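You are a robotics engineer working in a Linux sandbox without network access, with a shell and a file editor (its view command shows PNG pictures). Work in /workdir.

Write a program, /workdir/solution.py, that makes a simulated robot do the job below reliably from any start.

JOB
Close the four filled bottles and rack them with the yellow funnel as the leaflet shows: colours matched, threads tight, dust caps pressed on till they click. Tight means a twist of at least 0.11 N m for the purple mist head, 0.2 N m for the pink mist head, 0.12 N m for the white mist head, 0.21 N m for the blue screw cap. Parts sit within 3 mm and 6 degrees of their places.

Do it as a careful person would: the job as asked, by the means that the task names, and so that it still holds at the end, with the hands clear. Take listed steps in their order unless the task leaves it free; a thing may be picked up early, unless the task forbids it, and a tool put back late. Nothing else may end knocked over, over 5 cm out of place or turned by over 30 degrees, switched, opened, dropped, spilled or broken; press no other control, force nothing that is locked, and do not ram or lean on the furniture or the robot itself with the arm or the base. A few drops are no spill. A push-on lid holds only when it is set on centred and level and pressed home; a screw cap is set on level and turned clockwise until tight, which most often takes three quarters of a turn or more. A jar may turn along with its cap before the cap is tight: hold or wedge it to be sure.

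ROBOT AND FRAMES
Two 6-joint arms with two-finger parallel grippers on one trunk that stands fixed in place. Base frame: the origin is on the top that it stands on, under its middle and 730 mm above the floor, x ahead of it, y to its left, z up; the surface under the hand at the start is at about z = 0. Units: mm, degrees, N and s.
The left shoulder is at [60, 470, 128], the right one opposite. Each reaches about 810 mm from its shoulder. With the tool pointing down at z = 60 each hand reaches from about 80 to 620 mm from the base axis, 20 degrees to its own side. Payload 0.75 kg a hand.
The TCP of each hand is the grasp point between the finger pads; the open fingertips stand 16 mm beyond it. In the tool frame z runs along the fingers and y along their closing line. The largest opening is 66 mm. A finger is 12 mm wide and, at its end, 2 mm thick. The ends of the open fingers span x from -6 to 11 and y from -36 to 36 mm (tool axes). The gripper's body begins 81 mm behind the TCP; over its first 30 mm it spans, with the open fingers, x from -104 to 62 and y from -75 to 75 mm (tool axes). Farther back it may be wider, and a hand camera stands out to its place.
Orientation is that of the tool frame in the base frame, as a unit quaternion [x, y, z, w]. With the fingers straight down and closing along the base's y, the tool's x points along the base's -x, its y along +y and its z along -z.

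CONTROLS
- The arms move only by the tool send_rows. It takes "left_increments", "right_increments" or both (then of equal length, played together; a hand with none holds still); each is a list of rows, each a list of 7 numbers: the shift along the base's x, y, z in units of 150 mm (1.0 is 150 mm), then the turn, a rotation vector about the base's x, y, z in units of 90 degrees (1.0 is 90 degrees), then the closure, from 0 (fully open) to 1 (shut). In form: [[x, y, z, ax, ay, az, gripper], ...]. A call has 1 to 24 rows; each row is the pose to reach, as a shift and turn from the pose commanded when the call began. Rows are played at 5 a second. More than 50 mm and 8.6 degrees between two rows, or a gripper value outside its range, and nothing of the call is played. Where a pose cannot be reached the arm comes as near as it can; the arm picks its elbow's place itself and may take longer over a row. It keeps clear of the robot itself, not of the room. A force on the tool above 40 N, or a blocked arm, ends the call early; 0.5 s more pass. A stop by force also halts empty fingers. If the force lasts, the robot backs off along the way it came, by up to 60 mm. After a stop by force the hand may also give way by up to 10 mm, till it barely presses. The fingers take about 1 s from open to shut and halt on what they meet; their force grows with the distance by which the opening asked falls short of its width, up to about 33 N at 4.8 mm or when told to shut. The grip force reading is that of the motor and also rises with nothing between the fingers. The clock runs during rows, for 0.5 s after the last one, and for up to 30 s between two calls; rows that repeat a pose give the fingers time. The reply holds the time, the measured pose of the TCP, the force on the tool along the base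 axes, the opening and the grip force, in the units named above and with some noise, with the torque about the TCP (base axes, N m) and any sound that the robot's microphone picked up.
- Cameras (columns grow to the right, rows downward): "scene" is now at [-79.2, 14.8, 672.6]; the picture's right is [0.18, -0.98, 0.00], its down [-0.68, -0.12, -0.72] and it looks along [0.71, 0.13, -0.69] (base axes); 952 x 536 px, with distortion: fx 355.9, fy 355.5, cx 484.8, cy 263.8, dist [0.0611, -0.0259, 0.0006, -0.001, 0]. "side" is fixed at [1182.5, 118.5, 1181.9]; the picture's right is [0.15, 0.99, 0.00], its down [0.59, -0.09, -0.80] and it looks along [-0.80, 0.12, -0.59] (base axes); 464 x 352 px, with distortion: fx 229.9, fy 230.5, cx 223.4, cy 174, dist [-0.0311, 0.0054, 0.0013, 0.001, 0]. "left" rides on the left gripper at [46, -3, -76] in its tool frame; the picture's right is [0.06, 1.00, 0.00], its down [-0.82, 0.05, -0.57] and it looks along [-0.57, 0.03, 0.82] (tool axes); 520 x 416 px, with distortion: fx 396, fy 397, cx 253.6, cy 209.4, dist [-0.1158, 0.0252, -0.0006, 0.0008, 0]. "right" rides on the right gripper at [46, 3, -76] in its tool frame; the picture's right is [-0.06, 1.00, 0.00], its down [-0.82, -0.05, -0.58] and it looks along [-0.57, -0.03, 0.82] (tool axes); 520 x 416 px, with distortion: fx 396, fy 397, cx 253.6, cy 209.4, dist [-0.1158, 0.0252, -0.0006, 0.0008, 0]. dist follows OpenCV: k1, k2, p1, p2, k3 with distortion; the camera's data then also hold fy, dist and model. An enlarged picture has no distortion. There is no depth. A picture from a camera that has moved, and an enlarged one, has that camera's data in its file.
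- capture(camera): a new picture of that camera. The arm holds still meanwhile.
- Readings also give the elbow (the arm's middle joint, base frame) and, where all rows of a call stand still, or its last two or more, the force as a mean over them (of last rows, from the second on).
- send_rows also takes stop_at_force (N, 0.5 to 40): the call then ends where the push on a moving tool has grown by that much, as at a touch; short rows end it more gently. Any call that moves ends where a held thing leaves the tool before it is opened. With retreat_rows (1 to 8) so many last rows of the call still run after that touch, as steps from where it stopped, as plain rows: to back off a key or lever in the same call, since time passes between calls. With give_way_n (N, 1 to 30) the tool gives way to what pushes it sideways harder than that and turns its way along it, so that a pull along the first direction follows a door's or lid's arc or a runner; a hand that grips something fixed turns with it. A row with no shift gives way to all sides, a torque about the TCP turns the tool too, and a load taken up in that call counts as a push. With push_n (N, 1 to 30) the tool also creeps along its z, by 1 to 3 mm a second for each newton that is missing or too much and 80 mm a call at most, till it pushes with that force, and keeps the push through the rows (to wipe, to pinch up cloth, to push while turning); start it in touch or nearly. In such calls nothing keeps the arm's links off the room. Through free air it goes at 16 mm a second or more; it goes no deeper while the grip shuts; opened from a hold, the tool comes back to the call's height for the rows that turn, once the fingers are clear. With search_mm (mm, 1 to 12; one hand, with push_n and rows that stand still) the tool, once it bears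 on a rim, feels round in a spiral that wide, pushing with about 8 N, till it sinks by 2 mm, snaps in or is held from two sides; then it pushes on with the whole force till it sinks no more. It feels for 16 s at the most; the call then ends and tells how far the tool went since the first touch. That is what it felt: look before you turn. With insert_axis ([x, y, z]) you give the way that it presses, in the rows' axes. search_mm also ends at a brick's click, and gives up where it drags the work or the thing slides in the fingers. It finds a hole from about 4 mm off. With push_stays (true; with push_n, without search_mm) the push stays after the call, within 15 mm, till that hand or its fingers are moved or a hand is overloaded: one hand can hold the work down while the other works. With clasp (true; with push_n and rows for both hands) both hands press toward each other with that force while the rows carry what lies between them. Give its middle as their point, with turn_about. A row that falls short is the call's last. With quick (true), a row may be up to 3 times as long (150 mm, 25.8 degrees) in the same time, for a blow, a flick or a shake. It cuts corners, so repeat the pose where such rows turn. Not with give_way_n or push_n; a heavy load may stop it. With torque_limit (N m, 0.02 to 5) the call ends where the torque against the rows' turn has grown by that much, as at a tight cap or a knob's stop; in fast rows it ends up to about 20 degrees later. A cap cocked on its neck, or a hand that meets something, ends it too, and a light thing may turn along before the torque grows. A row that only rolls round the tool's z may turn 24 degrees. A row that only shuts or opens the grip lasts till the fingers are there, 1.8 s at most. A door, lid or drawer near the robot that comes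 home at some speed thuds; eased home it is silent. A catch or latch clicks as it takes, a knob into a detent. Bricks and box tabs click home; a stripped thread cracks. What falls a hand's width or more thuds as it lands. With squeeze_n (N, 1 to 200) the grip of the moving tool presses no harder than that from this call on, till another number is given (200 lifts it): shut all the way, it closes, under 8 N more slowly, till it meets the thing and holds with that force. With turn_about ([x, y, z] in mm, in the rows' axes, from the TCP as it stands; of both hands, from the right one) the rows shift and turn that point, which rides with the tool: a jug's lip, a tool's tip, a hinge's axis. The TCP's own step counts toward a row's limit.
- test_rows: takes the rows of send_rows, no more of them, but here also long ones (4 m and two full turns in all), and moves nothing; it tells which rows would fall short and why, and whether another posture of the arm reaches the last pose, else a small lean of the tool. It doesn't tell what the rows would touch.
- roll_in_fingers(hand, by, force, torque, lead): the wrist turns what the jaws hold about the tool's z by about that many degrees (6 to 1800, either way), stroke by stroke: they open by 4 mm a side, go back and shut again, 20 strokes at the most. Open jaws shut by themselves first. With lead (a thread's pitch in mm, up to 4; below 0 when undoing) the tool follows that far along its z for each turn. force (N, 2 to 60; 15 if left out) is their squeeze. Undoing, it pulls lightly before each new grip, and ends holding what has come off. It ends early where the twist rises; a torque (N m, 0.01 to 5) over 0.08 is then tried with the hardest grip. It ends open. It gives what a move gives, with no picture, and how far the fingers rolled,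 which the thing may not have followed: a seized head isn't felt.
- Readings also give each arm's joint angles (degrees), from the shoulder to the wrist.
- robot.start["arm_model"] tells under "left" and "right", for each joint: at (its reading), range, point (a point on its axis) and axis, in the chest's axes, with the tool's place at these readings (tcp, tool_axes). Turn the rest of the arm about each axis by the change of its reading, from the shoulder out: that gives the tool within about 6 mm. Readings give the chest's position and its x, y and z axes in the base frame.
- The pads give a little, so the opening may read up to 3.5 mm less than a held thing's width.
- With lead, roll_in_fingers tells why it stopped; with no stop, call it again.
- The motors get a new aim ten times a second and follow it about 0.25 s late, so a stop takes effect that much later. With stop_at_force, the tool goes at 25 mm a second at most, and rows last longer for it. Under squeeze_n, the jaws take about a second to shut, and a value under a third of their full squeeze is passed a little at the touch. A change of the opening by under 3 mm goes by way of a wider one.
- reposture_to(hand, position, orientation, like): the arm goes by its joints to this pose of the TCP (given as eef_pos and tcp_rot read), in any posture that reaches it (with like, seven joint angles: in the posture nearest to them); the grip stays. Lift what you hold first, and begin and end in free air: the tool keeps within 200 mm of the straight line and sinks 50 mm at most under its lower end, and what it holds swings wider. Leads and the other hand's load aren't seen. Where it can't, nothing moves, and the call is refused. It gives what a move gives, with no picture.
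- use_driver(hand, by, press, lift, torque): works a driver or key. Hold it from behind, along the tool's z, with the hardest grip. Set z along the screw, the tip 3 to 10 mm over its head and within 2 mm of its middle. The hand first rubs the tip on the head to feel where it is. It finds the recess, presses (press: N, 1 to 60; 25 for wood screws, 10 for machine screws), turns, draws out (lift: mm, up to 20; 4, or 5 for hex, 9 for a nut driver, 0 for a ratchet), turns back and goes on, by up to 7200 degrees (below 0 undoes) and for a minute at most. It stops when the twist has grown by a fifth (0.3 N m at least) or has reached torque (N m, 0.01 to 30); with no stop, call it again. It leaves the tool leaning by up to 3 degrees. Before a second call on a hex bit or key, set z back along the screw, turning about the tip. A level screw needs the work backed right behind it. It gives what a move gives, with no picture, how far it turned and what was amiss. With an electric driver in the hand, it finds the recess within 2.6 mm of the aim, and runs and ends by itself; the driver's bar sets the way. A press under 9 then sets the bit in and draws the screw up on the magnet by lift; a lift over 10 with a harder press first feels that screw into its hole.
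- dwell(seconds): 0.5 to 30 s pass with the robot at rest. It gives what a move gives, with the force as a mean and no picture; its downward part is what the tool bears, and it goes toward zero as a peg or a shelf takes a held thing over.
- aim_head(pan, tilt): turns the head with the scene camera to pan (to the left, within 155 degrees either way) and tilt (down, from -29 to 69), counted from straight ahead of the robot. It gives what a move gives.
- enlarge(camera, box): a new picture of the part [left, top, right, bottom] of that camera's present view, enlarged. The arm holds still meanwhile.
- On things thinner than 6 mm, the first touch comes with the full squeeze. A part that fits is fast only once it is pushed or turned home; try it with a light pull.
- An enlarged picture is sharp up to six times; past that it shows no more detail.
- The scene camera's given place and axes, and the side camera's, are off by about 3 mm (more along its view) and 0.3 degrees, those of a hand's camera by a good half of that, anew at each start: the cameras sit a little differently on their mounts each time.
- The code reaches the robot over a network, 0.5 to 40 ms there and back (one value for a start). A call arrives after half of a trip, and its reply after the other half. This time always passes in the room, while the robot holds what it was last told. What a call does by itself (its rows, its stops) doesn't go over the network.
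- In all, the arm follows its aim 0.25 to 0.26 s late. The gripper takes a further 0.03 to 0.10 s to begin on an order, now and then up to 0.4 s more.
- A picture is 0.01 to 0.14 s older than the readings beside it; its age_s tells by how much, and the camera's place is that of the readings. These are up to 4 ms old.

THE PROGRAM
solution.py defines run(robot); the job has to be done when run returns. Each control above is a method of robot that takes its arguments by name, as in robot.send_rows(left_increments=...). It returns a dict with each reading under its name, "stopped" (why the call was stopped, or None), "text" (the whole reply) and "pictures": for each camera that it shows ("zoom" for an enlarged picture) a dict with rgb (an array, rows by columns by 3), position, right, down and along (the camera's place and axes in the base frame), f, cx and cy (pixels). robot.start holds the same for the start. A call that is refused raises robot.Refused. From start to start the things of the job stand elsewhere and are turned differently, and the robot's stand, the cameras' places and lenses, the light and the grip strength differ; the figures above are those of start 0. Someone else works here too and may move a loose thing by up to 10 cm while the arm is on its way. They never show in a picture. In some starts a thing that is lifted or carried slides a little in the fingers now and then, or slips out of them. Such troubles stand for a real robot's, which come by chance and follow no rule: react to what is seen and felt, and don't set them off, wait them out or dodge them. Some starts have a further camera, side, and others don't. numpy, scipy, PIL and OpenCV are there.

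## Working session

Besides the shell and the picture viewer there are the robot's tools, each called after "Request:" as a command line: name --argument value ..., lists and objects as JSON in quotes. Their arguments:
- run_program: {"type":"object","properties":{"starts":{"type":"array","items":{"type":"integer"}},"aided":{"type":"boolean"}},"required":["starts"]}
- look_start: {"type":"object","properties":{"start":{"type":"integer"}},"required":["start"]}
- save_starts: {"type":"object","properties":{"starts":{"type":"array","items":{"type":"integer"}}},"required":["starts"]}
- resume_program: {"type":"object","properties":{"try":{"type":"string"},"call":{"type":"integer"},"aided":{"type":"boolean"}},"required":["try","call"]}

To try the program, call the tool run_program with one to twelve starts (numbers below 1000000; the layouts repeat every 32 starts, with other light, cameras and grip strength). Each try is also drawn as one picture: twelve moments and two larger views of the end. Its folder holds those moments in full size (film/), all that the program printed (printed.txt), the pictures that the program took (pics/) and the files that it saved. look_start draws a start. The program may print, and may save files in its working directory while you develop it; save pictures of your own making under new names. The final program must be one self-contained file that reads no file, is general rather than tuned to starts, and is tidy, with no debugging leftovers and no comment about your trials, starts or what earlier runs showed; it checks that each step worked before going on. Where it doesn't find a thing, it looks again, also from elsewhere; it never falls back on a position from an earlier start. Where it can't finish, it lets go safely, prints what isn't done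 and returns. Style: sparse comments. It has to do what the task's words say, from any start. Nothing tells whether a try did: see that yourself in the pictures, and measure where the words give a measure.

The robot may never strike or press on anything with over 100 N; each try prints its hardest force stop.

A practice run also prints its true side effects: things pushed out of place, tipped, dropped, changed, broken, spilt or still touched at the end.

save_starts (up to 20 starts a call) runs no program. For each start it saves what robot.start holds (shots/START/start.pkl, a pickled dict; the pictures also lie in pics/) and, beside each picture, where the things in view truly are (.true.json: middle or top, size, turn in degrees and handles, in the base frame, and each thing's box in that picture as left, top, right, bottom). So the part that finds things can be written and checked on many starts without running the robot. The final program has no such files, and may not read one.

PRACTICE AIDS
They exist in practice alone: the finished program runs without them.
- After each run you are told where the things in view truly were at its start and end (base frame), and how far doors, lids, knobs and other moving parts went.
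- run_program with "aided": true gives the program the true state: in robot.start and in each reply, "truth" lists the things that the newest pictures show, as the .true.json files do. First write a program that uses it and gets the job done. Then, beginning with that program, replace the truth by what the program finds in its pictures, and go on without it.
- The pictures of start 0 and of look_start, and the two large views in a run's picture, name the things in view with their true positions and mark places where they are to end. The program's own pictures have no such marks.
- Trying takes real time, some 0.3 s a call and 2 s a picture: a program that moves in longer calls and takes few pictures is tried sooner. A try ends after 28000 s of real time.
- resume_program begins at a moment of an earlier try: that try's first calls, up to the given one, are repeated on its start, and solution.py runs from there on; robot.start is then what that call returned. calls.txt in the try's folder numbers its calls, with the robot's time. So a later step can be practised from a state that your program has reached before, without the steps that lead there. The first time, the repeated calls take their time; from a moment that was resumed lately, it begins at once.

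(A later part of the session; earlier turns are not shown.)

```bash
cd /workdir && cat dev/lg.py; ./py dev/lg.py runs/024_start83 420 443 | cut -c1-200; sed -n '/SCREW blue/,$p' runs/024_start68/out.txt | cut -c1-125 | head -16
```

```text
import sys,pickle,numpy as np
np.set_printoptions(suppress=True,linewidth=220,precision=1)
st,log,ex=pickle.load(open(sys.argv[1]+'/log.pkl','rb')); a,b=int(sys.argv[2]),int(sys.argv[3]); h=sys.argv[4] if len(sys.argv)>4 else 'right'
for i in range(a,b+1):
    n,kw,r=log[i-1]
    if n in('capture','enlarge'): print(i,n); continue
    rows=np.array(kw.get(h+'_increments',[[0]*7]))
    known=('t:','left','right','chest','head pan')
    print(i,'%.1f'%r['t'],len(rows),(rows[-1]*([150]*3+[90]*3+[1])).round(1).tolist(),{k:v for k,v in kw.items() if 'incr' not in k} or '','p',r[h+'_eef_pos'],'q',np.delete(r[h+'_joint angles'],2)[3:],'F',r[h+'_wrist_force'],'Tz',r[h+'_torque'][2],'gap',r[h+'_finger_gap'],' / '.join(l for l in r['text'].split('\n') if not l.startswith(known))[:100])
420 646.3 1 [0.0, 0.0, 0.0, 0.0, 0.0, 0.0, 1.0] {'squeeze_n': 25} p [212.2, -220.0, 112.2] q [   1.6   67.2 -163.5] F [1.0, 1.9, 0.9] Tz 0.0 gap 19.9 
421 647.4 3 [-2.7, -4.1, -8.5, -1.4, 0.9, -0.0, 1.0]  p [212.0, -220.1, 111.9] q [   1.6   67.2 -163.5] F [3.0, 4.2, 14.7] Tz 0.01 gap 19.9 
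422 649.9 10 [-0.1, -0.0, -1.7, -8.9, -3.6, -208.3, 1.0] {'torque_limit': 0.16} p [210.6, -219.9, 110.4] q [ 1.9 67.4 43.7] F [-0.9, -0.1, 7.8] Tz 0.11 gap 19.9 
423 651.0 3 [0.2, 3.6, -3.6, -2.6, 0.1, 0.6, 1.0]  p [211.5, -217.3, 110.3] q [ 0.6 69.  46. ] F [-1.5, -4.9, 13.1] Tz 0.05 gap 19.9 
424 654.4 6 [-0.0, -0.0, -0.2, -1.2, -1.7, -30.6, 1.0] {'torque_limit': 0.16} p [211.4, -217.1, 110.2] q [ 0.9 69.1 75.5] F [-1.5, -2.9, 15.5] Tz 0.2 gap 19.9 
425 655.5 3 [0.3, 3.6, -0.7, -2.0, -0.2, 0.9, 1.0]  p [212.4, -214.7, 110.0] q [-0.1 70.6 76.7] F [-2.0, -6.6, 16.1] Tz 0.04 gap 19.8 
426 658.2 5 [-0.0, -0.0, -0.2, -1.2, -2.4, -29.6, 1.0] {'torque_limit': 0.16} p [212.7, -214.9, 109.8] q [ -0.1  70.7 105.1] F [-0.9, -3.2, 21.8] Tz 0.23 gap 19.6 
427 659.3 3 [0.0, 4.5, 1.9, -1.2, -0.4, 1.0, 1.0]  p [212.4, -212.5, 110.4] q [ -1.   72.2 106.5] F [-3.3, -10.0, 14.4] Tz 0.07 gap 19.6 
428 661.8 6 [-0.0, -0.0, -0.2, -1.2, -3.2, -29.9, 1.0] {'torque_limit': 0.16} p [212.1, -211.9, 110.1] q [ -1.1  72.1 135.5] F [-1.2, -5.1, 17.0] Tz 0.3 gap 19.6 
429 663.0 3 [2.1, -6.5, 6.8, 6.9, -0.7, 1.1, 1.0]  p [213.2, -217.6, 109.5] q [  1.8  67.1 132.1] F [1.7, 1.4, 9.7] Tz 0.06 gap 19.6 
430 663.9 1 [0.0, 0.0, 0.0, 0.0, 0.0, 0.0, 0.5]  p [212.7, -217.3, 108.8] q [  2.   66.7 132. ] F [1.5, 2.4, 2.1] Tz 0.0 gap 33.7 
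431 667.2 14 [0.0, 0.0, -0.0, 7.3, -6.4, 296.6, 0.5]  p [211.1, -219.7, 103.4] q [   2.7   65.5 -164.8] F [-1.1, -0.9, -3.7] Tz -0.03 gap 33.7 
432 668.3 3 [0.0, -0.1, 0.1, 0.2, 0.3, -0.9, 0.5]  p [212.0, -218.8, 105.5] q [   3.1   65.9 -165.2] F [1.9, 4.0, 0.4] Tz 0.02 gap 33.7 
433 669.4 3 [1.7, -1.5, 4.7, 0.5, -0.6, 0.4, 0.5]  p [213.2, -219.1, 111.1] q [   3.    65.9 -165.7] F [0.8, 1.0, -0.4] Tz -0.04 gap 33.7 
434 670.8 1 [0.0, 0.0, 0.0, 0.0, 0.0, 0.0, 1.0] {'squeeze_n': 25} p [213.9, -219.8, 111.2] q [   3.    66.  -165.9] F [1.9, 2.9, 0.6] Tz 0.01 gap 19.2 
435 671.9 3 [-2.2, -3.7, -8.3, -1.3, 0.8, 0.0, 1.0]  p [213.7, -220.0, 110.8] q [   3.    65.9 -165.9] F [2.1, 4.5, 14.2] Tz 0.02 gap 19.2 
436 673.0 3 [0.2, 15.4, 1.0, -7.9, -0.7, 0.4, 1.0]  p [212.8, -210.4, 111.0] q [  -1.6   73.2 -160.1] F [-3.6, -8.3, 9.6] Tz -0.06 gap 19.2 
437 674.0 5 [-0.0, -0.0, -0.2, -1.2, -3.9, -29.3, 1.0] {'torque_limit': 0.16} p [212.8, -210.2, 110.8] q [  -1.9   73.4 -156.2] F [-0.5, 1.2, 3.3] Tz -0.15 gap 19.3 stopped in row 3 (right hand): the 
438 675.1 3 [0.0, -7.4, 1.8, 7.9, -0.1, -0.7, 1.0]  p [213.4, -218.0, 110.0] q [   1.7   66.6 -161.1] F [3.5, 4.4, 2.5] Tz 0.06 gap 19.5 
439 676.2 3 [-0.0, -0.0, -0.0, -0.2, -0.1, 0.5, 1.0]  p [212.9, -218.7, 110.9] q [   1.7   66.5 -161.2] F [2.3, 1.4, 0.5] Tz -0.04 gap 19.4 
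440 677.1 1 [0.0, 0.0, 0.0, 0.0, 0.0, 0.0, 0.5]  p [212.3, -218.2, 111.0] q [   1.8   66.5 -161.5] F [1.0, 0.4, -2.0] Tz -0.04 gap 36.1 
441 678.9 6 [-1.0, 0.5, 45.3, 0.2, 0.0, 0.8, 0.5]  p [212.2, -216.9, 157.4] q [   1.8   75.3 -161.7] F [1.7, 2.3, 0.0] Tz 0.04 gap 35.9 
442 enlarge
443 capture
367|552  SCREW blue screw cap w1692
370|556   shut gap 24.9 F[2 4 0]
372|561    roll 164 z 156.6 lean 1.1 Tz 0.03 F[4 7 15] 
380|572   shut gap 23.8 F[2 4 2]
382|576    roll 44 z 154.3 lean 2.1 Tz 0.16 F[0 3 8] 
384|579    roll 73 z 154.6 lean 3.3 Tz 0.21 F[-0 1 13] 
386|582    roll 101 z 154.7 lean 4.9 Tz 0.18 F[1 5 16] 
388|586    roll 129 z 154.8 lean 6.9 Tz 0.29 F[4 6 20] 
390|588   !! stopped in row 3 (right hand): the torque grew by the amount asked; the commanded pose is now the measured one |
390|588    roll 138 z 154.7 lean 8.4 Tz -0.19 F[0 4 4] stopped in row 3 (right hand): the torque grew by the amount asked; th
398|596   fit v81 0.02*0.33 moved [1.1 3.4 0.0] e[136 12 128] t0/117
398|596 RECOVER Lost: the blue screw cap is not where it should be
399|598  find blue screw cap merit 0.86 v81
437|745 GAVE UP the blue screw cap was not found
437|745 EXC Trouble('the blue screw cap was not found') trace:2044 work:1925 persist:2038 persist:1915 find:1991 find:1445
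```

```bash
cd /workdir && wc -l src/*.py dev/*.py && ls runs | tail -30
```

```text
    75 src/00_head.py
   158 src/10_arm.py
   292 src/20_view.py
   223 src/25_parts.py
   238 src/30_bot.py
   128 src/40_look.py
   394 src/45_find.py
   219 src/50_hands.py
   202 src/60_job.py
     0 src/99_run.py
    16 dev/aid.py
    25 dev/ca.py
     7 dev/cache.py
    23 dev/cal1.py
    25 dev/cal2.py
    47 dev/cal3.py
    45 dev/cal4.py
    33 dev/cal5.py
  1929 dev/core.py
    14 dev/d1.py
    12 dev/e1.py
    11 dev/e2.py
    17 dev/e3.py
    13 dev/e4.py
    16 dev/e5.py
    17 dev/e6.py
    26 dev/e7.py
     9 dev/e8.py
     9 dev/ed.py
    27 dev/fr1.py
    23 dev/fr2.py
    24 dev/geo.py
    32 dev/k1.py
    34 dev/k2.py
    24 dev/kin.py
    27 dev/lay.py
    14 dev/ld.py
     9 dev/lg.py
    57 dev/lib0.py
    10 dev/mont.py
    38 dev/pl.py
    12 dev/pl2.py
    19 dev/rec.py
    28 dev/rep.py
    22 dev/shp.py
    13 dev/sv.py
    15 dev/t1.py
    11 dev/tile.py
    99 dev/tr.py
    12 dev/tv.py
    61 dev/vis0.py
    41 dev/vv.py
    37 dev/x1.py
    17 dev/x2.py
    29 dev/x3.py
    84 dev/x4.py
    26 dev/x5.py
    81 dev/x6.py
    69 dev/x7.py
    15 dev/x8.py
    27 dev/x9.py
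     3 dev/xa.py
    57 dev/xb.py
  5320 total
021_start46
021_start50
021_start56
021_start59
021_start63
022_start0
022_start1
022_start14
022_start4
023_start0
023_start1
023_start10
023_start11
023_start12
023_start14
023_start19
023_start31
023_start4
023_start6
023_start8
024_start64
024_start66
024_start68
024_start69
024_start75
024_start76
024_start78
024_start82
024_start83
024_start95
```

```bash
cd /workdir && cat src/00_head.py src/10_arm.py src/25_parts.py src/30_bot.py
```

```text
"""Racks and closes four bottles in the leaflet's order. Units: mm, radians, N."""
import collections
import itertools

import cv2
import numpy as np
from scipy.linalg import eigh
from scipy.sparse.csgraph import dijkstra
from scipy.spatial import cKDTree
from scipy.spatial.transform import Rotation

UP = np.array([0.0, 0.0, 1.0])
DOWN = np.diag([-1.0, 1.0, -1.0])
rad = np.radians


class Trouble(Exception):
    """A step did not work."""


class Lost(Trouble):
    """A part is not where it should be."""


def norm(v):
    return np.linalg.norm(v, axis=-1)


def unit(v):
    v = np.asarray(v, float)
    return v / (norm(v)[..., None] + 1e-12)


def vec(*v):
    return np.array(v, float)


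def flip(R):
    return np.swapaxes(R, -1, -2)


def apply(R, v):
    return (R @ np.asarray(v, float)[..., None])[..., 0]


def turn(w):
    w = np.array(w, float)
    return Rotation.from_rotvec(w.reshape(-1, 3)).as_matrix().reshape(w.shape + (3,))


def turn_of(R):
    return Rotation.from_matrix(R.reshape(-1, 3, 3)).as_rotvec().reshape(R.shape[:-1])


def about(axis, angle):
    angle = np.asarray(angle, float)
    i, j = (axis + 1) % 3, (axis + 2) % 3
    R = np.zeros(angle.shape + (3, 3))
    R[..., axis, axis] = 1
    R[..., i, i] = R[..., j, j] = np.cos(angle)
    R[..., j, i] = np.sin(angle)
    R[..., i, j] = -R[..., j, i]
    return R


def swing(a, b):
    """The least rotation that takes direction a to direction b."""
    w = np.cross(a, b)
    return turn(unit(w) * np.arctan2(norm(w), np.sum(a * b, -1))[..., None])


def angle_between(a, b):
    return np.degrees(np.arccos(np.clip(np.sum(unit(a) * unit(b), -1), -1, 1)))


# ---------------------------------------------------------------- arms

JOINTS = [0, 1, 3, 4, 5, 6]
# Expected size of each error: joint zeros, sag, camera place and turn, shoulder place and tilt, links.
ERROR_SIZE = np.r_[rad([2, 2, 2, 4, 3, 4]), rad([0.15, 0.3, 1, 1]), [1.5] * 3, rad([0.2] * 3),
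                   8, 8, 1, rad([0.2, 0.2]), 0.5, 0.5]
STIFFNESS = vec(4, 5.8, 4.2, 2.5, 3, 0.25) / rad(1)


class Arm:
    """Kinematics of one arm, with the errors of its readings learnt from its camera."""

    def __init__(self, name, start):
        self.name = name
        model = start["arm_model"][name]
        point, axis = np.array(model["point"])[JOINTS], np.array(model["axis"])[JOINTS]
        at = rad(model["at"])[JOINTS]
        self.shoulder = point[1] + start["chest position"]
        self.upper = np.linalg.norm(point[2] - point[1])
        self.fore = np.linalg.norm(point[4] - point[2])
        self.hand = np.linalg.norm(model["tcp"] - point[4])
        self.crank = np.arccos((point[2] - point[1])[2] / self.upper)
        self.crank *= np.sign(np.cross(UP, point[2] - point[1]) @ axis[1])
        self.crank -= at[1]
        self.limits = rad(model["range"])[JOINTS]
        self.errors = np.zeros(len(ERROR_SIZE))
        self.doubt = np.diag(ERROR_SIZE ** 2)
        self.sightings = []
        self.mounts = []
        self.closure = 0.0
        self.stickiness, self.heading = np.ones(6), np.zeros(6)
        self.read(start)
        self.sense_command()
        self.held = self.hold = self.grip = self.origin = None
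        self.note_mount(start["pictures"][name])

    def read(self, reply):
        self.read_p = np.array(reply[self.name + "_eef_pos"], float)
        self.read_R = Rotation.from_quat(reply[self.name + "_tcp_rot"]).as_matrix()
        self.q = self.solve(self.read_p, self.read_R)[0]
        self.gap = reply[self.name + "_finger_gap"]
        self.force = vec(*reply[self.name + "_wrist_force"])
        self.torque = vec(*reply[self.name + "_torque"])

    def sense_command(self):
        """Reckons what the motors are aiming at from how hard they work."""
        self.command = self.q - self.give(self.q)[1] - self.strain(self.q, self.force, self.torque)

    def note_mount(self, picture):
        axes = np.array([picture["right"], picture["down"], picture["along"]]).T
        self.mounts.append((self.read_R.T @ (picture["position"] - self.read_p), self.read_R.T @ axes))
        self.mount_p = np.mean([m[0] for m in self.mounts], 0)
        self.mount_R = Rotation.from_matrix([m[1] for m in self.mounts]).mean().as_matrix()

    def chain(self, q, longer=np.zeros(2)):
        """Tool place and axes, elbow, wrist and the six joint axes for ideal joints."""
        R0 = about(2, q[..., 0])
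        upper = apply(R0 @ about(1, q[..., 1] + self.crank), UP) * (self.upper + longer[..., :1])
        R2 = R0 @ about(1, q[..., 1] + q[..., 2])
        elbow = self.shoulder + upper
        wrist = elbow + R2[..., 2] * (self.fore + longer[..., 1:])
        R3 = R2 @ about(2, q[..., 3])
        R = R3 @ about(1, q[..., 4]) @ about(2, q[..., 5])
        axes = np.stack([R0[..., 2], R0[..., 1], R0[..., 1], R2[..., 2], R3[..., 1], R[..., 2]], -2)
        return wrist + R[..., 2] * self.hand, R, elbow, wrist, axes

    def solve(self, p, R):
        """Ideal joints for a tool pose, and how far (radians) they stay inside their limits."""
        w = p - R[..., 2] * self.hand - self.shoulder
        reach = (np.sum(w * w, -1) - self.upper ** 2 - self.fore ** 2) / (2 * self.upper * self.fore)
        bend = np.arccos(np.clip(reach, -1, 1))
        q0 = np.arctan2(w[..., 1], w[..., 0])
        q1 = (np.arctan2(norm(w[..., :2]), w[..., 2]) - self.crank
              - np.arctan2(self.fore * np.sin(bend), self.upper + self.fore * np.cos(bend)))
        q2 = bend + self.crank
        M = flip(about(2, q0) @ about(1, q1 + q2)) @ R
        q = np.stack([q0, q1, q2, np.arctan2(M[..., 1, 2], M[..., 0, 2]),
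                      np.arccos(np.clip(M[..., 2, 2], -1, 1)), np.arctan2(M[..., 2, 1], -M[..., 2, 0])], -1)
        room = np.minimum(q - self.limits[:, 0], self.limits[:, 1] - q).min(-1)
        return q, np.minimum(np.minimum(room, q[..., 4] - rad(15)), bend - rad(14))

    def moments(self, q):
        """Rough gravity torques on shoulder, elbow, forearm roll and wrist."""
        p, R, elbow, wrist, axes = self.chain(q)
        weights = [(8, (self.shoulder + elbow) / 2), (8.5, (elbow + wrist) / 2), (8.5, p + apply(R, [0, 0, -100]))]
        out = []
        for j, pivot, first in (1, self.shoulder, 0), (2, elbow, 1), (3, wrist, 2), (4, wrist, 2):
            out.append(sum(w * np.sum(np.cross(UP, c - pivot) * axes[..., j, :], -1) for w, c in weights[first:]))
        return np.stack(out, -1) / 1000

    def give(self, q):
        """How far each joint sticks behind its command, and how far it droops."""
        load = np.insert(self.moments(q), [0, 4], 0, -1)
        stick = vec(0.18, 0.5, 0.42, 0.13, 0.21, 0.2) + vec(0, 0.09, 0, 0.1, 0, 0) * np.abs(load)
        return rad(stick * self.stickiness), rad(vec(0, 0.155, 0.08, 0.45, 0.1, 0) * load)

    def strain(self, q, force, torque=np.zeros(3)):
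        """How far the commands must lie beyond the joints for the tool to push like this."""
        p, _, elbow, wrist, axes = self.chain(q)
        pivots = np.stack(np.broadcast_arrays(self.shoulder, self.shoulder, elbow, wrist, wrist, wrist), -2)
        return np.sum(axes * (np.cross(p[..., None, :] - pivots, force) / 1000 + torque), -1) / STIFFNESS

    def true(self, q, errors=None):
        """Where the tool really is when the joints read q."""
        e = self.errors if errors is None else errors
        sag = np.insert(e[..., 6:10] * (self.moments(q) - [4.5, 3.5, 0, 0]), [0, 4], 0, -1)
        p, R = self.chain(q + e[..., :6] + sag, e[..., 21:23])[:2]
        lean = turn(np.insert(e[..., 19:21], 2, 0, -1))
        return self.shoulder + e[..., 16:19] + apply(lean, p - self.shoulder), lean @ R

    def camera(self, q, errors=None):
        e = self.errors if errors is None else errors
        p, R = self.true(q, e)
        return p + apply(R, self.mount_p + e[..., 10:13]), R @ turn(e[..., 13:16]) @ self.mount_R

    def pose(self):
        return self.true(self.q)

    def joints_for(self, p, R):
        """Readings at which the tool really is at this pose, and the room left to the limits."""
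        aim_p, aim_R = p, R
        for _ in range(4):
            q, room = self.solve(aim_p, aim_R)
            got_p, got_R = self.true(q)
            aim_p, aim_R = self.chain(q)[:2]
            aim_p, aim_R = aim_p + p - got_p, R @ flip(got_R) @ aim_R
        q, room = self.solve(aim_p, aim_R)
        return q, np.where(norm(self.true(q)[0] - p) < 1, room, -1)

    def camera_slopes(self, q):
        steps = np.diag(ERROR_SIZE * 1e-2)[:, None]
        p, R = self.camera(q)
        dp, dR = self.camera(q, self.errors + steps)
        slopes = np.concatenate([dp - p, turn_of(dR @ flip(R))], -1) / (ERROR_SIZE * 1e-2)[:, None, None]
        return p, R, slopes.transpose(1, 2, 0)

    def camera_doubt(self):
        J = self.camera_slopes(self.q[None])[2][0]
        return J @ self.doubt @ J.T

    def learn(self, p, R, information):
        """Refits the errors with one more measured camera pose."""
        slop = np.diag([0.3 ** 2] * 3 + [rad(0.06) ** 2] * 3)
        weight = np.linalg.solve(np.eye(6) + information @ slop, information)
        self.sightings.append((self.q, p, R, weight))
        q, seen_p, seen_R, weights = (np.array(v) for v in zip(*self.sightings))
        prior = np.diag(ERROR_SIZE ** -2.0)
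        for step in range(5):
            p, R, J = self.camera_slopes(q)
            miss = np.concatenate([seen_p - p, turn_of(seen_R @ flip(R))], -1)
            misfit = np.einsum("ni,nij,nj->n", miss, weights, miss)
            if step < 2:
                misfit[-1] = 0
            JW = flip(J) @ (weights / (1 + misfit / 20)[:, None, None])
            self.doubt = np.linalg.inv((JW @ J).sum(0) + prior)
            self.errors = self.errors + self.doubt @ (apply(JW, miss).sum(0) - prior @ self.errors)


# ---------------------------------------------------------------- the parts and the room they take

def frame(axis):
    return swing(UP, axis + vec(1e-9, 0, 0))


PLAIN, OWN, LIQUID = range(3)


class Shape:
    """A solid of revolution, described by cylinders that enclose it (radius, from, to), its walls
    (from, to, both radii, paint) and its rims (height, radius, rounding, which end, paint).
    A throat (height, radius) is an inner rim that shows through the open top."""

    def __init__(self, stack, walls=(), rims=(), opaque=False, tilts=(0,), middle=None, throat=None):
        self.stack, self.opaque, self.tilts = stack, opaque, tilts
        self.radius, _, self.height = np.max(stack, 0)
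        self.middle = middle or self.height / 2
        around = about(2, np.arange(12) * np.pi / 6)[:, :, 0]
        self.skin = np.concatenate([around * r + UP * z for r, z0, z1 in stack
                                    for z in np.linspace(z0, z1, int((z1 - z0) / 18) + 2)])
        step = 1.5 + self.radius / 10
        marks, slopes, discs = [], [], []
        for z0, z1, r0, r1, paint in walls:
            count = int(np.hypot(z1 - z0, r1 - r0) / step) + 1
            slopes.append(unit(vec(z1 - z0, r0 - r1)))
            discs += list(np.linspace((r0, z0), (r1, z1), 3))
            marks += [(r0 + (r1 - r0) * k, z0 + (z1 - z0) * k, 0, side, *slopes[-1], 0, paint)
                      for side in (-1, 1) for k in (np.arange(count) + 0.5) / count]
        for z, r, rounding, end, paint in rims:
            slope = slopes[np.argmin([abs(wall[int(end > 0)] - z) for wall in walls])]
            marks += [(r - rounding, z - end * rounding, rounding, a, *slope, end, paint)
                      for a in np.linspace(0, 2 * np.pi, int(6.3 * r / step), False)]
        outer = len(marks)
        if throat:
            marks += [(*throat[::-1], 0, a, 1, 0, 1, PLAIN) for a in np.linspace(0, 2 * np.pi, 24, False)]
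        self.marks, self.discs, self.inner = vec(*marks), vec(*discs).T, np.arange(len(marks)) >= outer

    def contour(self, p, axis, eye, which=slice(None)):
        """Points of the edges seen from the eye, their outward directions, their weights and their paints."""
        r, z, rounding, angle, out, up, end, paint = self.marks[which].T
        height = np.sum((eye - p) * axis, -1)[..., None]
        toward = eye - p - axis * height + 1e-6
        far, rim = norm(toward)[..., None], end != 0
        grazing = (r - up * (height - z) / out) / far
        angle = np.where(rim, angle, angle * np.arccos(grazing.clip(-1, 1)))
        cos, sin = np.cos(angle), np.sin(angle)
        radial = np.stack([cos, sin, 0 * cos], -1)
        X = radial * r[:, None] + UP * z[:, None]
        sight = np.stack([far, 0 * far, height], -1) - X
        normal = radial * out[:, None] + UP * up[:, None]
        along = np.where(rim[:, None], radial[..., [1, 0, 2]] * (-1, 1, 0), UP * out[:, None] - radial * up[:, None])
        across = np.cross(along, unit(sight))
        wall_seen, end_seen = np.sum(normal * sight, -1) > 0, end * sight[..., 2] > 0
        crease = rim & wall_seen & end_seen
        shown = np.where(rounding > 5, wall_seen != end_seen, wall_seen | end_seen & (self.opaque | (z > self.height - 1)))
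        weight = norm(across) * np.where(rim, shown, np.abs(grazing) < 1)
        outward = normal * ~(crease & (not self.opaque))[..., None] + UP * end[:, None]
        across = unit(across) * np.sign(np.sum(across * outward, -1))[..., None]
        X = X + np.where(crease[..., None], unit(outward), across) * rounding[:, None]
        paint = np.broadcast_to(paint, weight.shape)
        if self.opaque:
            t = (self.discs[1] - z[:, None]) / (sight[..., 2:] + 1e-9)
            x, y = ((X + across * 0.8)[..., k, None] + sight[..., k, None] * t for k in (0, 1))
            covered = x * x + y * y < self.discs[0] ** 2
            behind = covered & (t > 0) & (np.abs(self.discs[1] - z[:, None]) > 2)
            weight = weight * np.where(self.inner[which], behind[..., -1], ~behind.any(-1))
            paint = paint * ~(crease | covered.any(-1))
        axes = np.stack([unit(toward), np.cross(axis, unit(toward)), axis + 0 * toward], -2)
        return p[..., None, :] + X @ axes, across @ axes, weight, paint.astype(int)


def bottle(radius, band, shoulder, rounding, collar, neck, height, hem=OWN):
    wide = radius + 0.2
    walls = [(2, band[0], radius, radius, LIQUID), (*band, wide, wide, OWN),
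             (band[1], shoulder, radius, radius, PLAIN), (collar + 2, height, neck, neck, PLAIN)]
    rims = [(0, radius, radius / 7, -1, LIQUID), (band[0], wide, 0, -1, hem), (band[1], wide, 0, 1, hem),
            (shoulder + rounding, radius, rounding, 1, PLAIN), (height, neck, 0, 1, PLAIN)]
    return Shape([(radius, 0, collar - 3), (neck + 1, collar - 3, height)], walls, rims, False, (0, 35, 90), height / 3)


def cap(radius, foot, height, stack=(), tilts=(0, 25, 90)):
    return Shape([*stack, (radius, foot, height)], [(foot, height, radius, radius, OWN)],
                 [(foot, radius, 0, -1, OWN), (height, radius, 0.7, 1, OWN)], True, tilts, (foot + height) / 2)


def mist_head(foot, stem, tilts):
    walls = [(foot + z0, foot + z1, r, r, OWN) for z0, z1, r in ((0, 13.9, 10.5), (14, 19.8, 8.4), (20, 32.7, 6))]
< truncated lines 322-392 >
...s-sections of a finger along the tool's z: from x, to x, thickness.
FINGER = vec((16, -6, 6, 2.5), (0, -11, 10, 7), (-20, -18, 14, 14), (-45, -27, 20, 24), (-62, -27, 20, 27),
             (-80, -18, 18, 30))
# Balls that cover the gripper's body and cameras: x, y, z, radius.
PALM = vec(*[(x, y, -89, 13) for x in (-13, 10) for y in np.linspace(-63, 63, 9)], (-83, 0, -114, 30),
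           (-48, 0, -125, 22), (48, 0, -82, 16), (0, 0, -125, 36), (0, 0, -160, 36), (0, 0, -200, 38))
TIP_POINTS = 36


def finger_points(gap):
    out = []
    for z in 16, 8, -1, -10, -20, -32, -45, -62, -78:
        x0, x1, thick = (np.interp(-z, -FINGER[:, 0], FINGER[:, k]) for k in (1, 2, 3))
        out += [(x, side * (gap / 2 + y), z) for x in (x0, (x0 + x1) / 2, x1) for y in (0, thick) for side in (-1, 1)]
    return vec(*out)


def arm_balls(arm, q, gap):
    """Centres and radii of balls that cover an arm, fingers first."""
    own = np.vstack([finger_points(gap), PALM[:, :3]])
    p, R = arm.true(q)
    wrist = p - R[..., 2] * arm.hand
    elbow = arm.chain(q + arm.errors[:6])[2]
    k = np.linspace(0.14, 1, 7)[:, None]
    links = [wrist[..., None, :] + (elbow - wrist)[..., None, :] * k,
             elbow[..., None, :] + (arm.shoulder - elbow)[..., None, :] * k[:4]]
    radii = np.r_[np.zeros(len(own) - len(PALM)), PALM[:, 3], 34, 32, 32, 32, 36, 42, 46, [42] * 4]
    return np.concatenate([p[..., None, :] + own @ flip(R)] + links, -2), radii


def arm_room(X):
    """How clear the balls of an arm are of its own forearm and of the table's ends."""
    camera = (norm(X[..., -17, None, :] - X[..., -11:-7, :]).min(-1) - 52) * 3
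    return np.minimum(camera, 640 - np.abs(X[..., 1]).max(-1))


class Balls:
    def __init__(self, centres, radii):
        self.centres, self.radii = centres, radii
        self.tree = cKDTree(centres)

    def bounds(self):
        return self.centres.min(0) - 45, self.centres.max(0) + 45

    def distance(self, X):
        gaps, nearest = self.tree.query(X, 6, distance_upper_bound=140)
        return (gaps - np.r_[self.radii, 0][nearest]).min(-1)


def clearance(X, radii, obstacles, most=30.0, table=True):
    """Least distance, up to 'most', from each set of balls to the obstacles and the table."""
    flat = X.reshape(-1, 3)
    radii = np.broadcast_to(radii, X.shape[:-1]).reshape(-1)
    gap = np.minimum(flat[:, 2] - radii, most) if table else np.full(len(flat), most)
    x, y, z = np.ascontiguousarray(flat.T)
    reach = radii + most
    for obstacle in obstacles:
        lo, hi = obstacle.bounds()
        near = np.flatnonzero((z - reach < hi[2]) & (y - reach < hi[1]) & (y + reach > lo[1]))
        near = near[(x[near] - reach[near] < hi[0]) & (x[near] + reach[near] > lo[0])]
        if len(near):
            gap[near] = np.minimum(gap[near], obstacle.distance(flat[near]) - radii[near])
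    return gap.reshape(X.shape[:-1]).min(-1)


# ---------------------------------------------------------------- moving

LEVERS = vec(450, 450, 330, 200, 200, 70)


def line(p0, R0, p1, R1, step=8.0):
    w = turn_of(R1 @ R0.T)
    k = np.linspace(0, 1, int(max(norm(p1 - p0) / step, norm(w) / rad(step / 3))) + 2)[1:, None]
    return p0 + (p1 - p0) * k, turn(w * k) @ R0


def joint_line(a, b, step=15.0):
    return a + (b - a) * np.linspace(0, 1, int(norm((b - a) * LEVERS) / step) + 2)[1:, None]


class Mover:
    """The robot's controls in terms of true poses, and paths that keep clear of what is known."""

    def __init__(self, robot):
        self.robot = robot
        self.reply = robot.start
        self.left, self.right = self.arms = [Arm(name, robot.start) for name in ("left", "right")]
        self.rack, self.board, self.leaflet = make_rack(), make_board(), make_leaflet()
        self.fixtures = [self.rack, self.board]
        self.furniture = [post(0, 0, 55, 700)] + [post(*arm.shoulder[:2], r, h) for arm in self.arms
                                                  for r, h in ((110, 45), (62, 150))]
        self.wanted = [Part(name, shape) for name, shape in WANTED]
        self.parts = {part.name: part for part in self.wanted + [Part(name, shape) for name, shape in BYSTANDERS]}
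        self.done = set()
        self.scene, self.casts = None, {}
        self.heard = ""
        self.random = np.random.default_rng(0)

    def call(self, control, **arguments):
        reply = getattr(self.robot, control)(**arguments)
        self.reply = {**self.reply, **reply}
        for arm in self.arms:
            arm.read(self.reply)
            if arm.held:
                self.carry_along(arm)
        self.heard += reply["text"]
        return reply

    def carry_along(self, arm):
        p, R = arm.pose()
        arm.held.p, arm.held.axis = p + R @ arm.grip[0], R @ arm.grip[1]

    def other(self, arm):
        return self.left if arm is self.right else self.right

    def send(self, arm, commands, **options):
        """Plays joint commands as rows; gives the reason for a stop, if any."""
        for part in np.array_split(np.array(commands), -(-len(commands) // 24)):
            p0, R0 = arm.chain(arm.command)[:2]
            p, R = arm.chain(part)[:2]
            w = turn_of(R @ R0.T)
            for k in range(1, len(w)):
                other_way = w[k] - 2 * np.pi * unit(w[k])
                if norm(other_way - w[k - 1]) < norm(w[k] - w[k - 1]):
                    w[k] = other_way
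            rows = np.c_[(p - p0) / 150, w / (np.pi / 2), np.full(len(p), arm.closure)]
            stopped = self.call("send_rows", **{arm.name + "_increments": rows.tolist()}, **options)["stopped"]
            arm.command = part[-1]
            if stopped:
                arm.sense_command()
            if arm.held and (arm.gap < 4 or "left the tool" in str(stopped)):
                part, arm.held = arm.held, None
                raise Lost("the %s has slipped out of the fingers" % part.name)
            if stopped:
                return stopped
        return None

    def follow(self, arm, path, speed=200.0, rest=True, free=True, **options):
        """Moves along joint readings, leading each joint by its friction; at rest the lead is taken back."""
        path = np.vstack([arm.q, path])
        stick, droop = arm.give(path)
        lead, run = [np.clip((arm.command + droop[0] - arm.q) / stick[0], -0.99, 0.99)], np.zeros(6)
        for change in np.diff(path, axis=0):
            run = np.where(run * change < 0, change, run + change)
            lead.append(np.where(np.abs(run) * LEVERS > 0.3, np.sign(run), lead[-1]))
        commands = path + lead * stick - droop
        commands[0] = arm.command
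        p, R = arm.chain(commands)[:2]
        cost = np.maximum(norm(np.diff(p, axis=0)) / min(speed / 5, 45),
                          norm(turn_of(R[1:] @ flip(R[:-1]))) / rad(min(2 + speed / 25, 8)))
        along = np.r_[0, np.cumsum(cost + 1e-6)]
        count = int(np.ceil(along[-1]))
        marks = np.linspace(0, 1, count + 1)[1:] if count < 3 else np.arange(0.5, count + 1).clip(0, count) / count
        rows = list(np.array([np.interp(marks * along[-1], along, c) for c in commands.T]).T)
        if rest:
            rows += [rows[-1], rows[-1] - lead[-1] * stick[-1]]
        stopped = self.send(arm, rows, **options)
        if free and not stopped and (not rest or abs(arm.force[2]) < 5):
            moved = np.abs(lead[-1]) == 1
            short = (path[-1] - arm.q) * lead[-1]
            if rest and np.abs(path - path[0]).max() < rad(8):
                turned = moved & (lead[-1] * arm.heading < 0)
                arm.stickiness = np.clip(arm.stickiness + turned * (0.15 * short / stick[-1]).clip(-0.1, 0.1), 0.6, 1.6)
            arm.command = arm.command - moved * short * lead[-1]
            arm.heading = np.where(moved, lead[-1], arm.heading)
        return stopped

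    def straight(self, arm, p, R, speed=120.0, **options):
        path, room = arm.joints_for(*line(*arm.pose(), p, R))
        if room[-1] < 0 or np.abs(np.diff(np.vstack([arm.q, path]), axis=0)).max() > rad(25):
            raise Trouble("the %s hand cannot move straight there" % arm.name)
        return self.follow(arm, path, speed, **options)

    def glide(self, arm, p, R, speed=120.0, **options):
        """A straight move that should meet nothing."""
        stopped = self.straight(arm, p, R, speed, **options)
        if stopped:
            raise Trouble("the %s hand was stopped: %s" % (arm.name, stopped))

    def settle(self, arm, p, R, within=0.8, tries=4, beyond=np.zeros(3)):
        """Corrects the pose with the fewest joints, till the tool's point 'beyond' is within the tolerance."""
        for _ in range(tries):
            now_p, now_R = arm.pose()
            miss = np.r_[p - now_p + (R - now_R) @ beyond, turn_of(R @ now_R.T) * 50]
            if norm(miss[:3]) < within and norm(miss[3:]) < 1:
                break
            near_p, near_R = arm.true(arm.q + np.diag(1 / LEVERS))
            J = np.c_[near_p - now_p + (near_R - now_R) @ beyond, turn_of(near_R @ now_R.T) * 50].T
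            used = vec(*itertools.product((0, 1), repeat=6))[1:]
            steps = apply(np.linalg.pinv(J * used[:, None], 1e-3), miss)
            cost = norm(steps @ J.T - miss) ** 2 + used @ vec(0.15, 0.3, 0.2, 0.1, 0.1, 0.02) + 0.01 * norm(steps) ** 2
            self.follow(arm, [arm.q + steps[cost.argmin()] / LEVERS])

    def bear(self, arm, push, q=None, rows=2):
        """Has the tool push with this force (none: relax) where it is, or at the readings q."""
        arm.sense_command()
        q = arm.q if q is None else q
        aim = q - arm.give(q)[1] + arm.strain(q, push)
        ramp = arm.command + (aim - arm.command) * np.linspace(0, 1, rows + 1)[1:, None]
        return self.send(arm, list(ramp) + [aim])

    def roll(self, arm, to, step=22.0, sink=0.0, **options):
        """Turns the last joint to an angle (degrees) while the tool sinks along its axis."""
        p, R = arm.chain(arm.q)[:2]
        change = arm.solve(p + R[:, 2] * sink, R)[0] - arm.q
        change[5] = rad(to) - arm.command[5]
        k = np.linspace(0, 1, int(abs(change[5]) / rad(step)) + 2)[1:, None]
        return self.send(arm, arm.command + change * k, **options)

    def fingers(self, arm, gap, **options):
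        arm.closure = float(np.clip(1 - gap / 66, 0, 1))
        self.send(arm, [arm.command], **options)

    def placed(self):
        return [part for part in self.parts.values() if part.p is not None]

    def obstacles(self, arm, skip=()):
        other = self.other(arm)
        known = self.fixtures + [self.leaflet] + self.furniture + self.placed()
        return [k for k in known if k not in skip and k is not arm.held] + [Balls(*arm_balls(other, other.q, other.gap))]

    def hand_room(self, arm, q, gap, obstacles):
        X, radii = arm_balls(arm, q, gap)
        return np.minimum(clearance(X, radii, obstacles), arm_room(X))

    def load_room(self, arm, q, obstacles):
        p, R = arm.true(q)
        skin = arm.held.shape.skin @ frame(arm.grip[1]).T + arm.grip[0]
        return clearance(p[..., None, :] + skin @ flip(R), 0, obstacles)

    def route(self, arm, goal):
        """A clear way through joint space, on which a held bottle stays upright."""
        obstacles = self.obstacles(arm)
        gap = max(arm.gap, 66 * (1 - arm.closure))
        ends = np.array([arm.q, goal])
        end_p, end_R = arm.true(ends)

        def room(q):
            free = self.hand_room(arm, q, gap, obstacles)
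            if arm.held is None:
                return free
            tilt, allowed = (angle_between(apply(R, arm.grip[1]), UP) for R in (arm.true(q)[1], end_R))
            spills = (not arm.held.shape.opaque) & (tilt > max(15, allowed.max() + 2))
            return np.where(spills, -9, np.minimum(free, self.load_room(arm, q, obstacles)))

        end_room = room(ends)
        for want, count in (20, 120), (12, 400), (6, 800):
            nodes = self.waypoints(arm, ends, count)
            nodes = np.vstack([ends, nodes[room(nodes) > want][:20 + count // 6]])
            spans = (nodes - nodes[:, None]) * LEVERS
            cost = norm(spans) + 80
            clear = np.eye(len(nodes), dtype=bool)
            for _ in range(count // 3):
                length, after = dijkstra(cost, indices=1, return_predecessors=True)
                if length[0] > 1e5:
                    break
                way = [0]
                while way[-1] != 1:
                    way.append(after[way[-1]])
                for a, b in zip(way, way[1:]):
                    if not clear[a, b]:
                        q = joint_line(nodes[a], nodes[b], want + 4)
                        needed = end_room - 1 + 0.12 * norm(arm.true(q)[0][:, None] - end_p)
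                        spare = room(q) - np.minimum(needed.min(1), want)
                        clear[a, b] = spare.min() >= 0
                        if not clear[a, b]:
                            to_bad = ((q[spare.argmin()] - nodes) * LEVERS)[:, None]
                            k = (np.sum(to_bad * spans, -1) / (norm(spans) ** 2 + 1e-9)).clip(0, 1)
                            cost[(norm(to_bad - spans * k[..., None]) < min(1 - 2 * spare.min(), 50)) & ~clear] = 1e6
                            break
                else:
                    return nodes[way]
        raise Trouble("no clear way for the %s hand" % arm.name)

    def waypoints(self, arm, ends, count):
        """Joints for poses above both ends, and for random ones between them."""
        k = np.r_[np.arange(24)[:, None] % 2, self.random.uniform(-0.2, 1.2, (count, 1)).clip(0, 1)]
        p, R = arm.true(ends[0] + (ends[1] - ends[0]) * k)
        spread = self.random.uniform(0.1, 1, k.shape) * (np.arange(len(k)) >= 24)[:, None]
        p = p + self.random.normal((0, 0, 90), (90, 90, 60), p.shape) * spread
        lifts = np.tile(np.repeat([35, 70, 105, 140, 190, 250], 2), 2)[:, None]
        p[:24] += lifts * (UP + unit((arm.shoulder - p[:24]) * (1, 1, 0)) * np.repeat([0, 0.4], 12)[:, None])
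        if arm.held is not None and not arm.held.shape.opaque:
            R[24:] = swing(apply(R[24:], arm.grip[1]), UP) @ R[24:]
        q, room = arm.joints_for(p, turn(self.random.normal(0, (0.15, 0.15, 0.5), p.shape) * spread) @ R)
        return q[room > 0]

    def travel(self, arm, goal, rest=True):
        way = self.route(arm, goal)
        for k in range(1, len(way)):
            stopped = self.follow(arm, joint_line(arm.q, way[k]), 220, rest and k == len(way) - 1)
            if stopped:
                raise Trouble("the %s hand was stopped on its way: %s" % (arm.name, stopped))

    def parking(self, arm):
        return arm.shoulder + vec(220, np.sign(arm.shoulder[1]) * 30, 200)

    def park(self, arm):
        p = self.parking(arm)
        if norm(arm.pose()[0] - p) > 40:
            self.travel(arm, arm.joints_for(p, DOWN)[0], rest=False)
```

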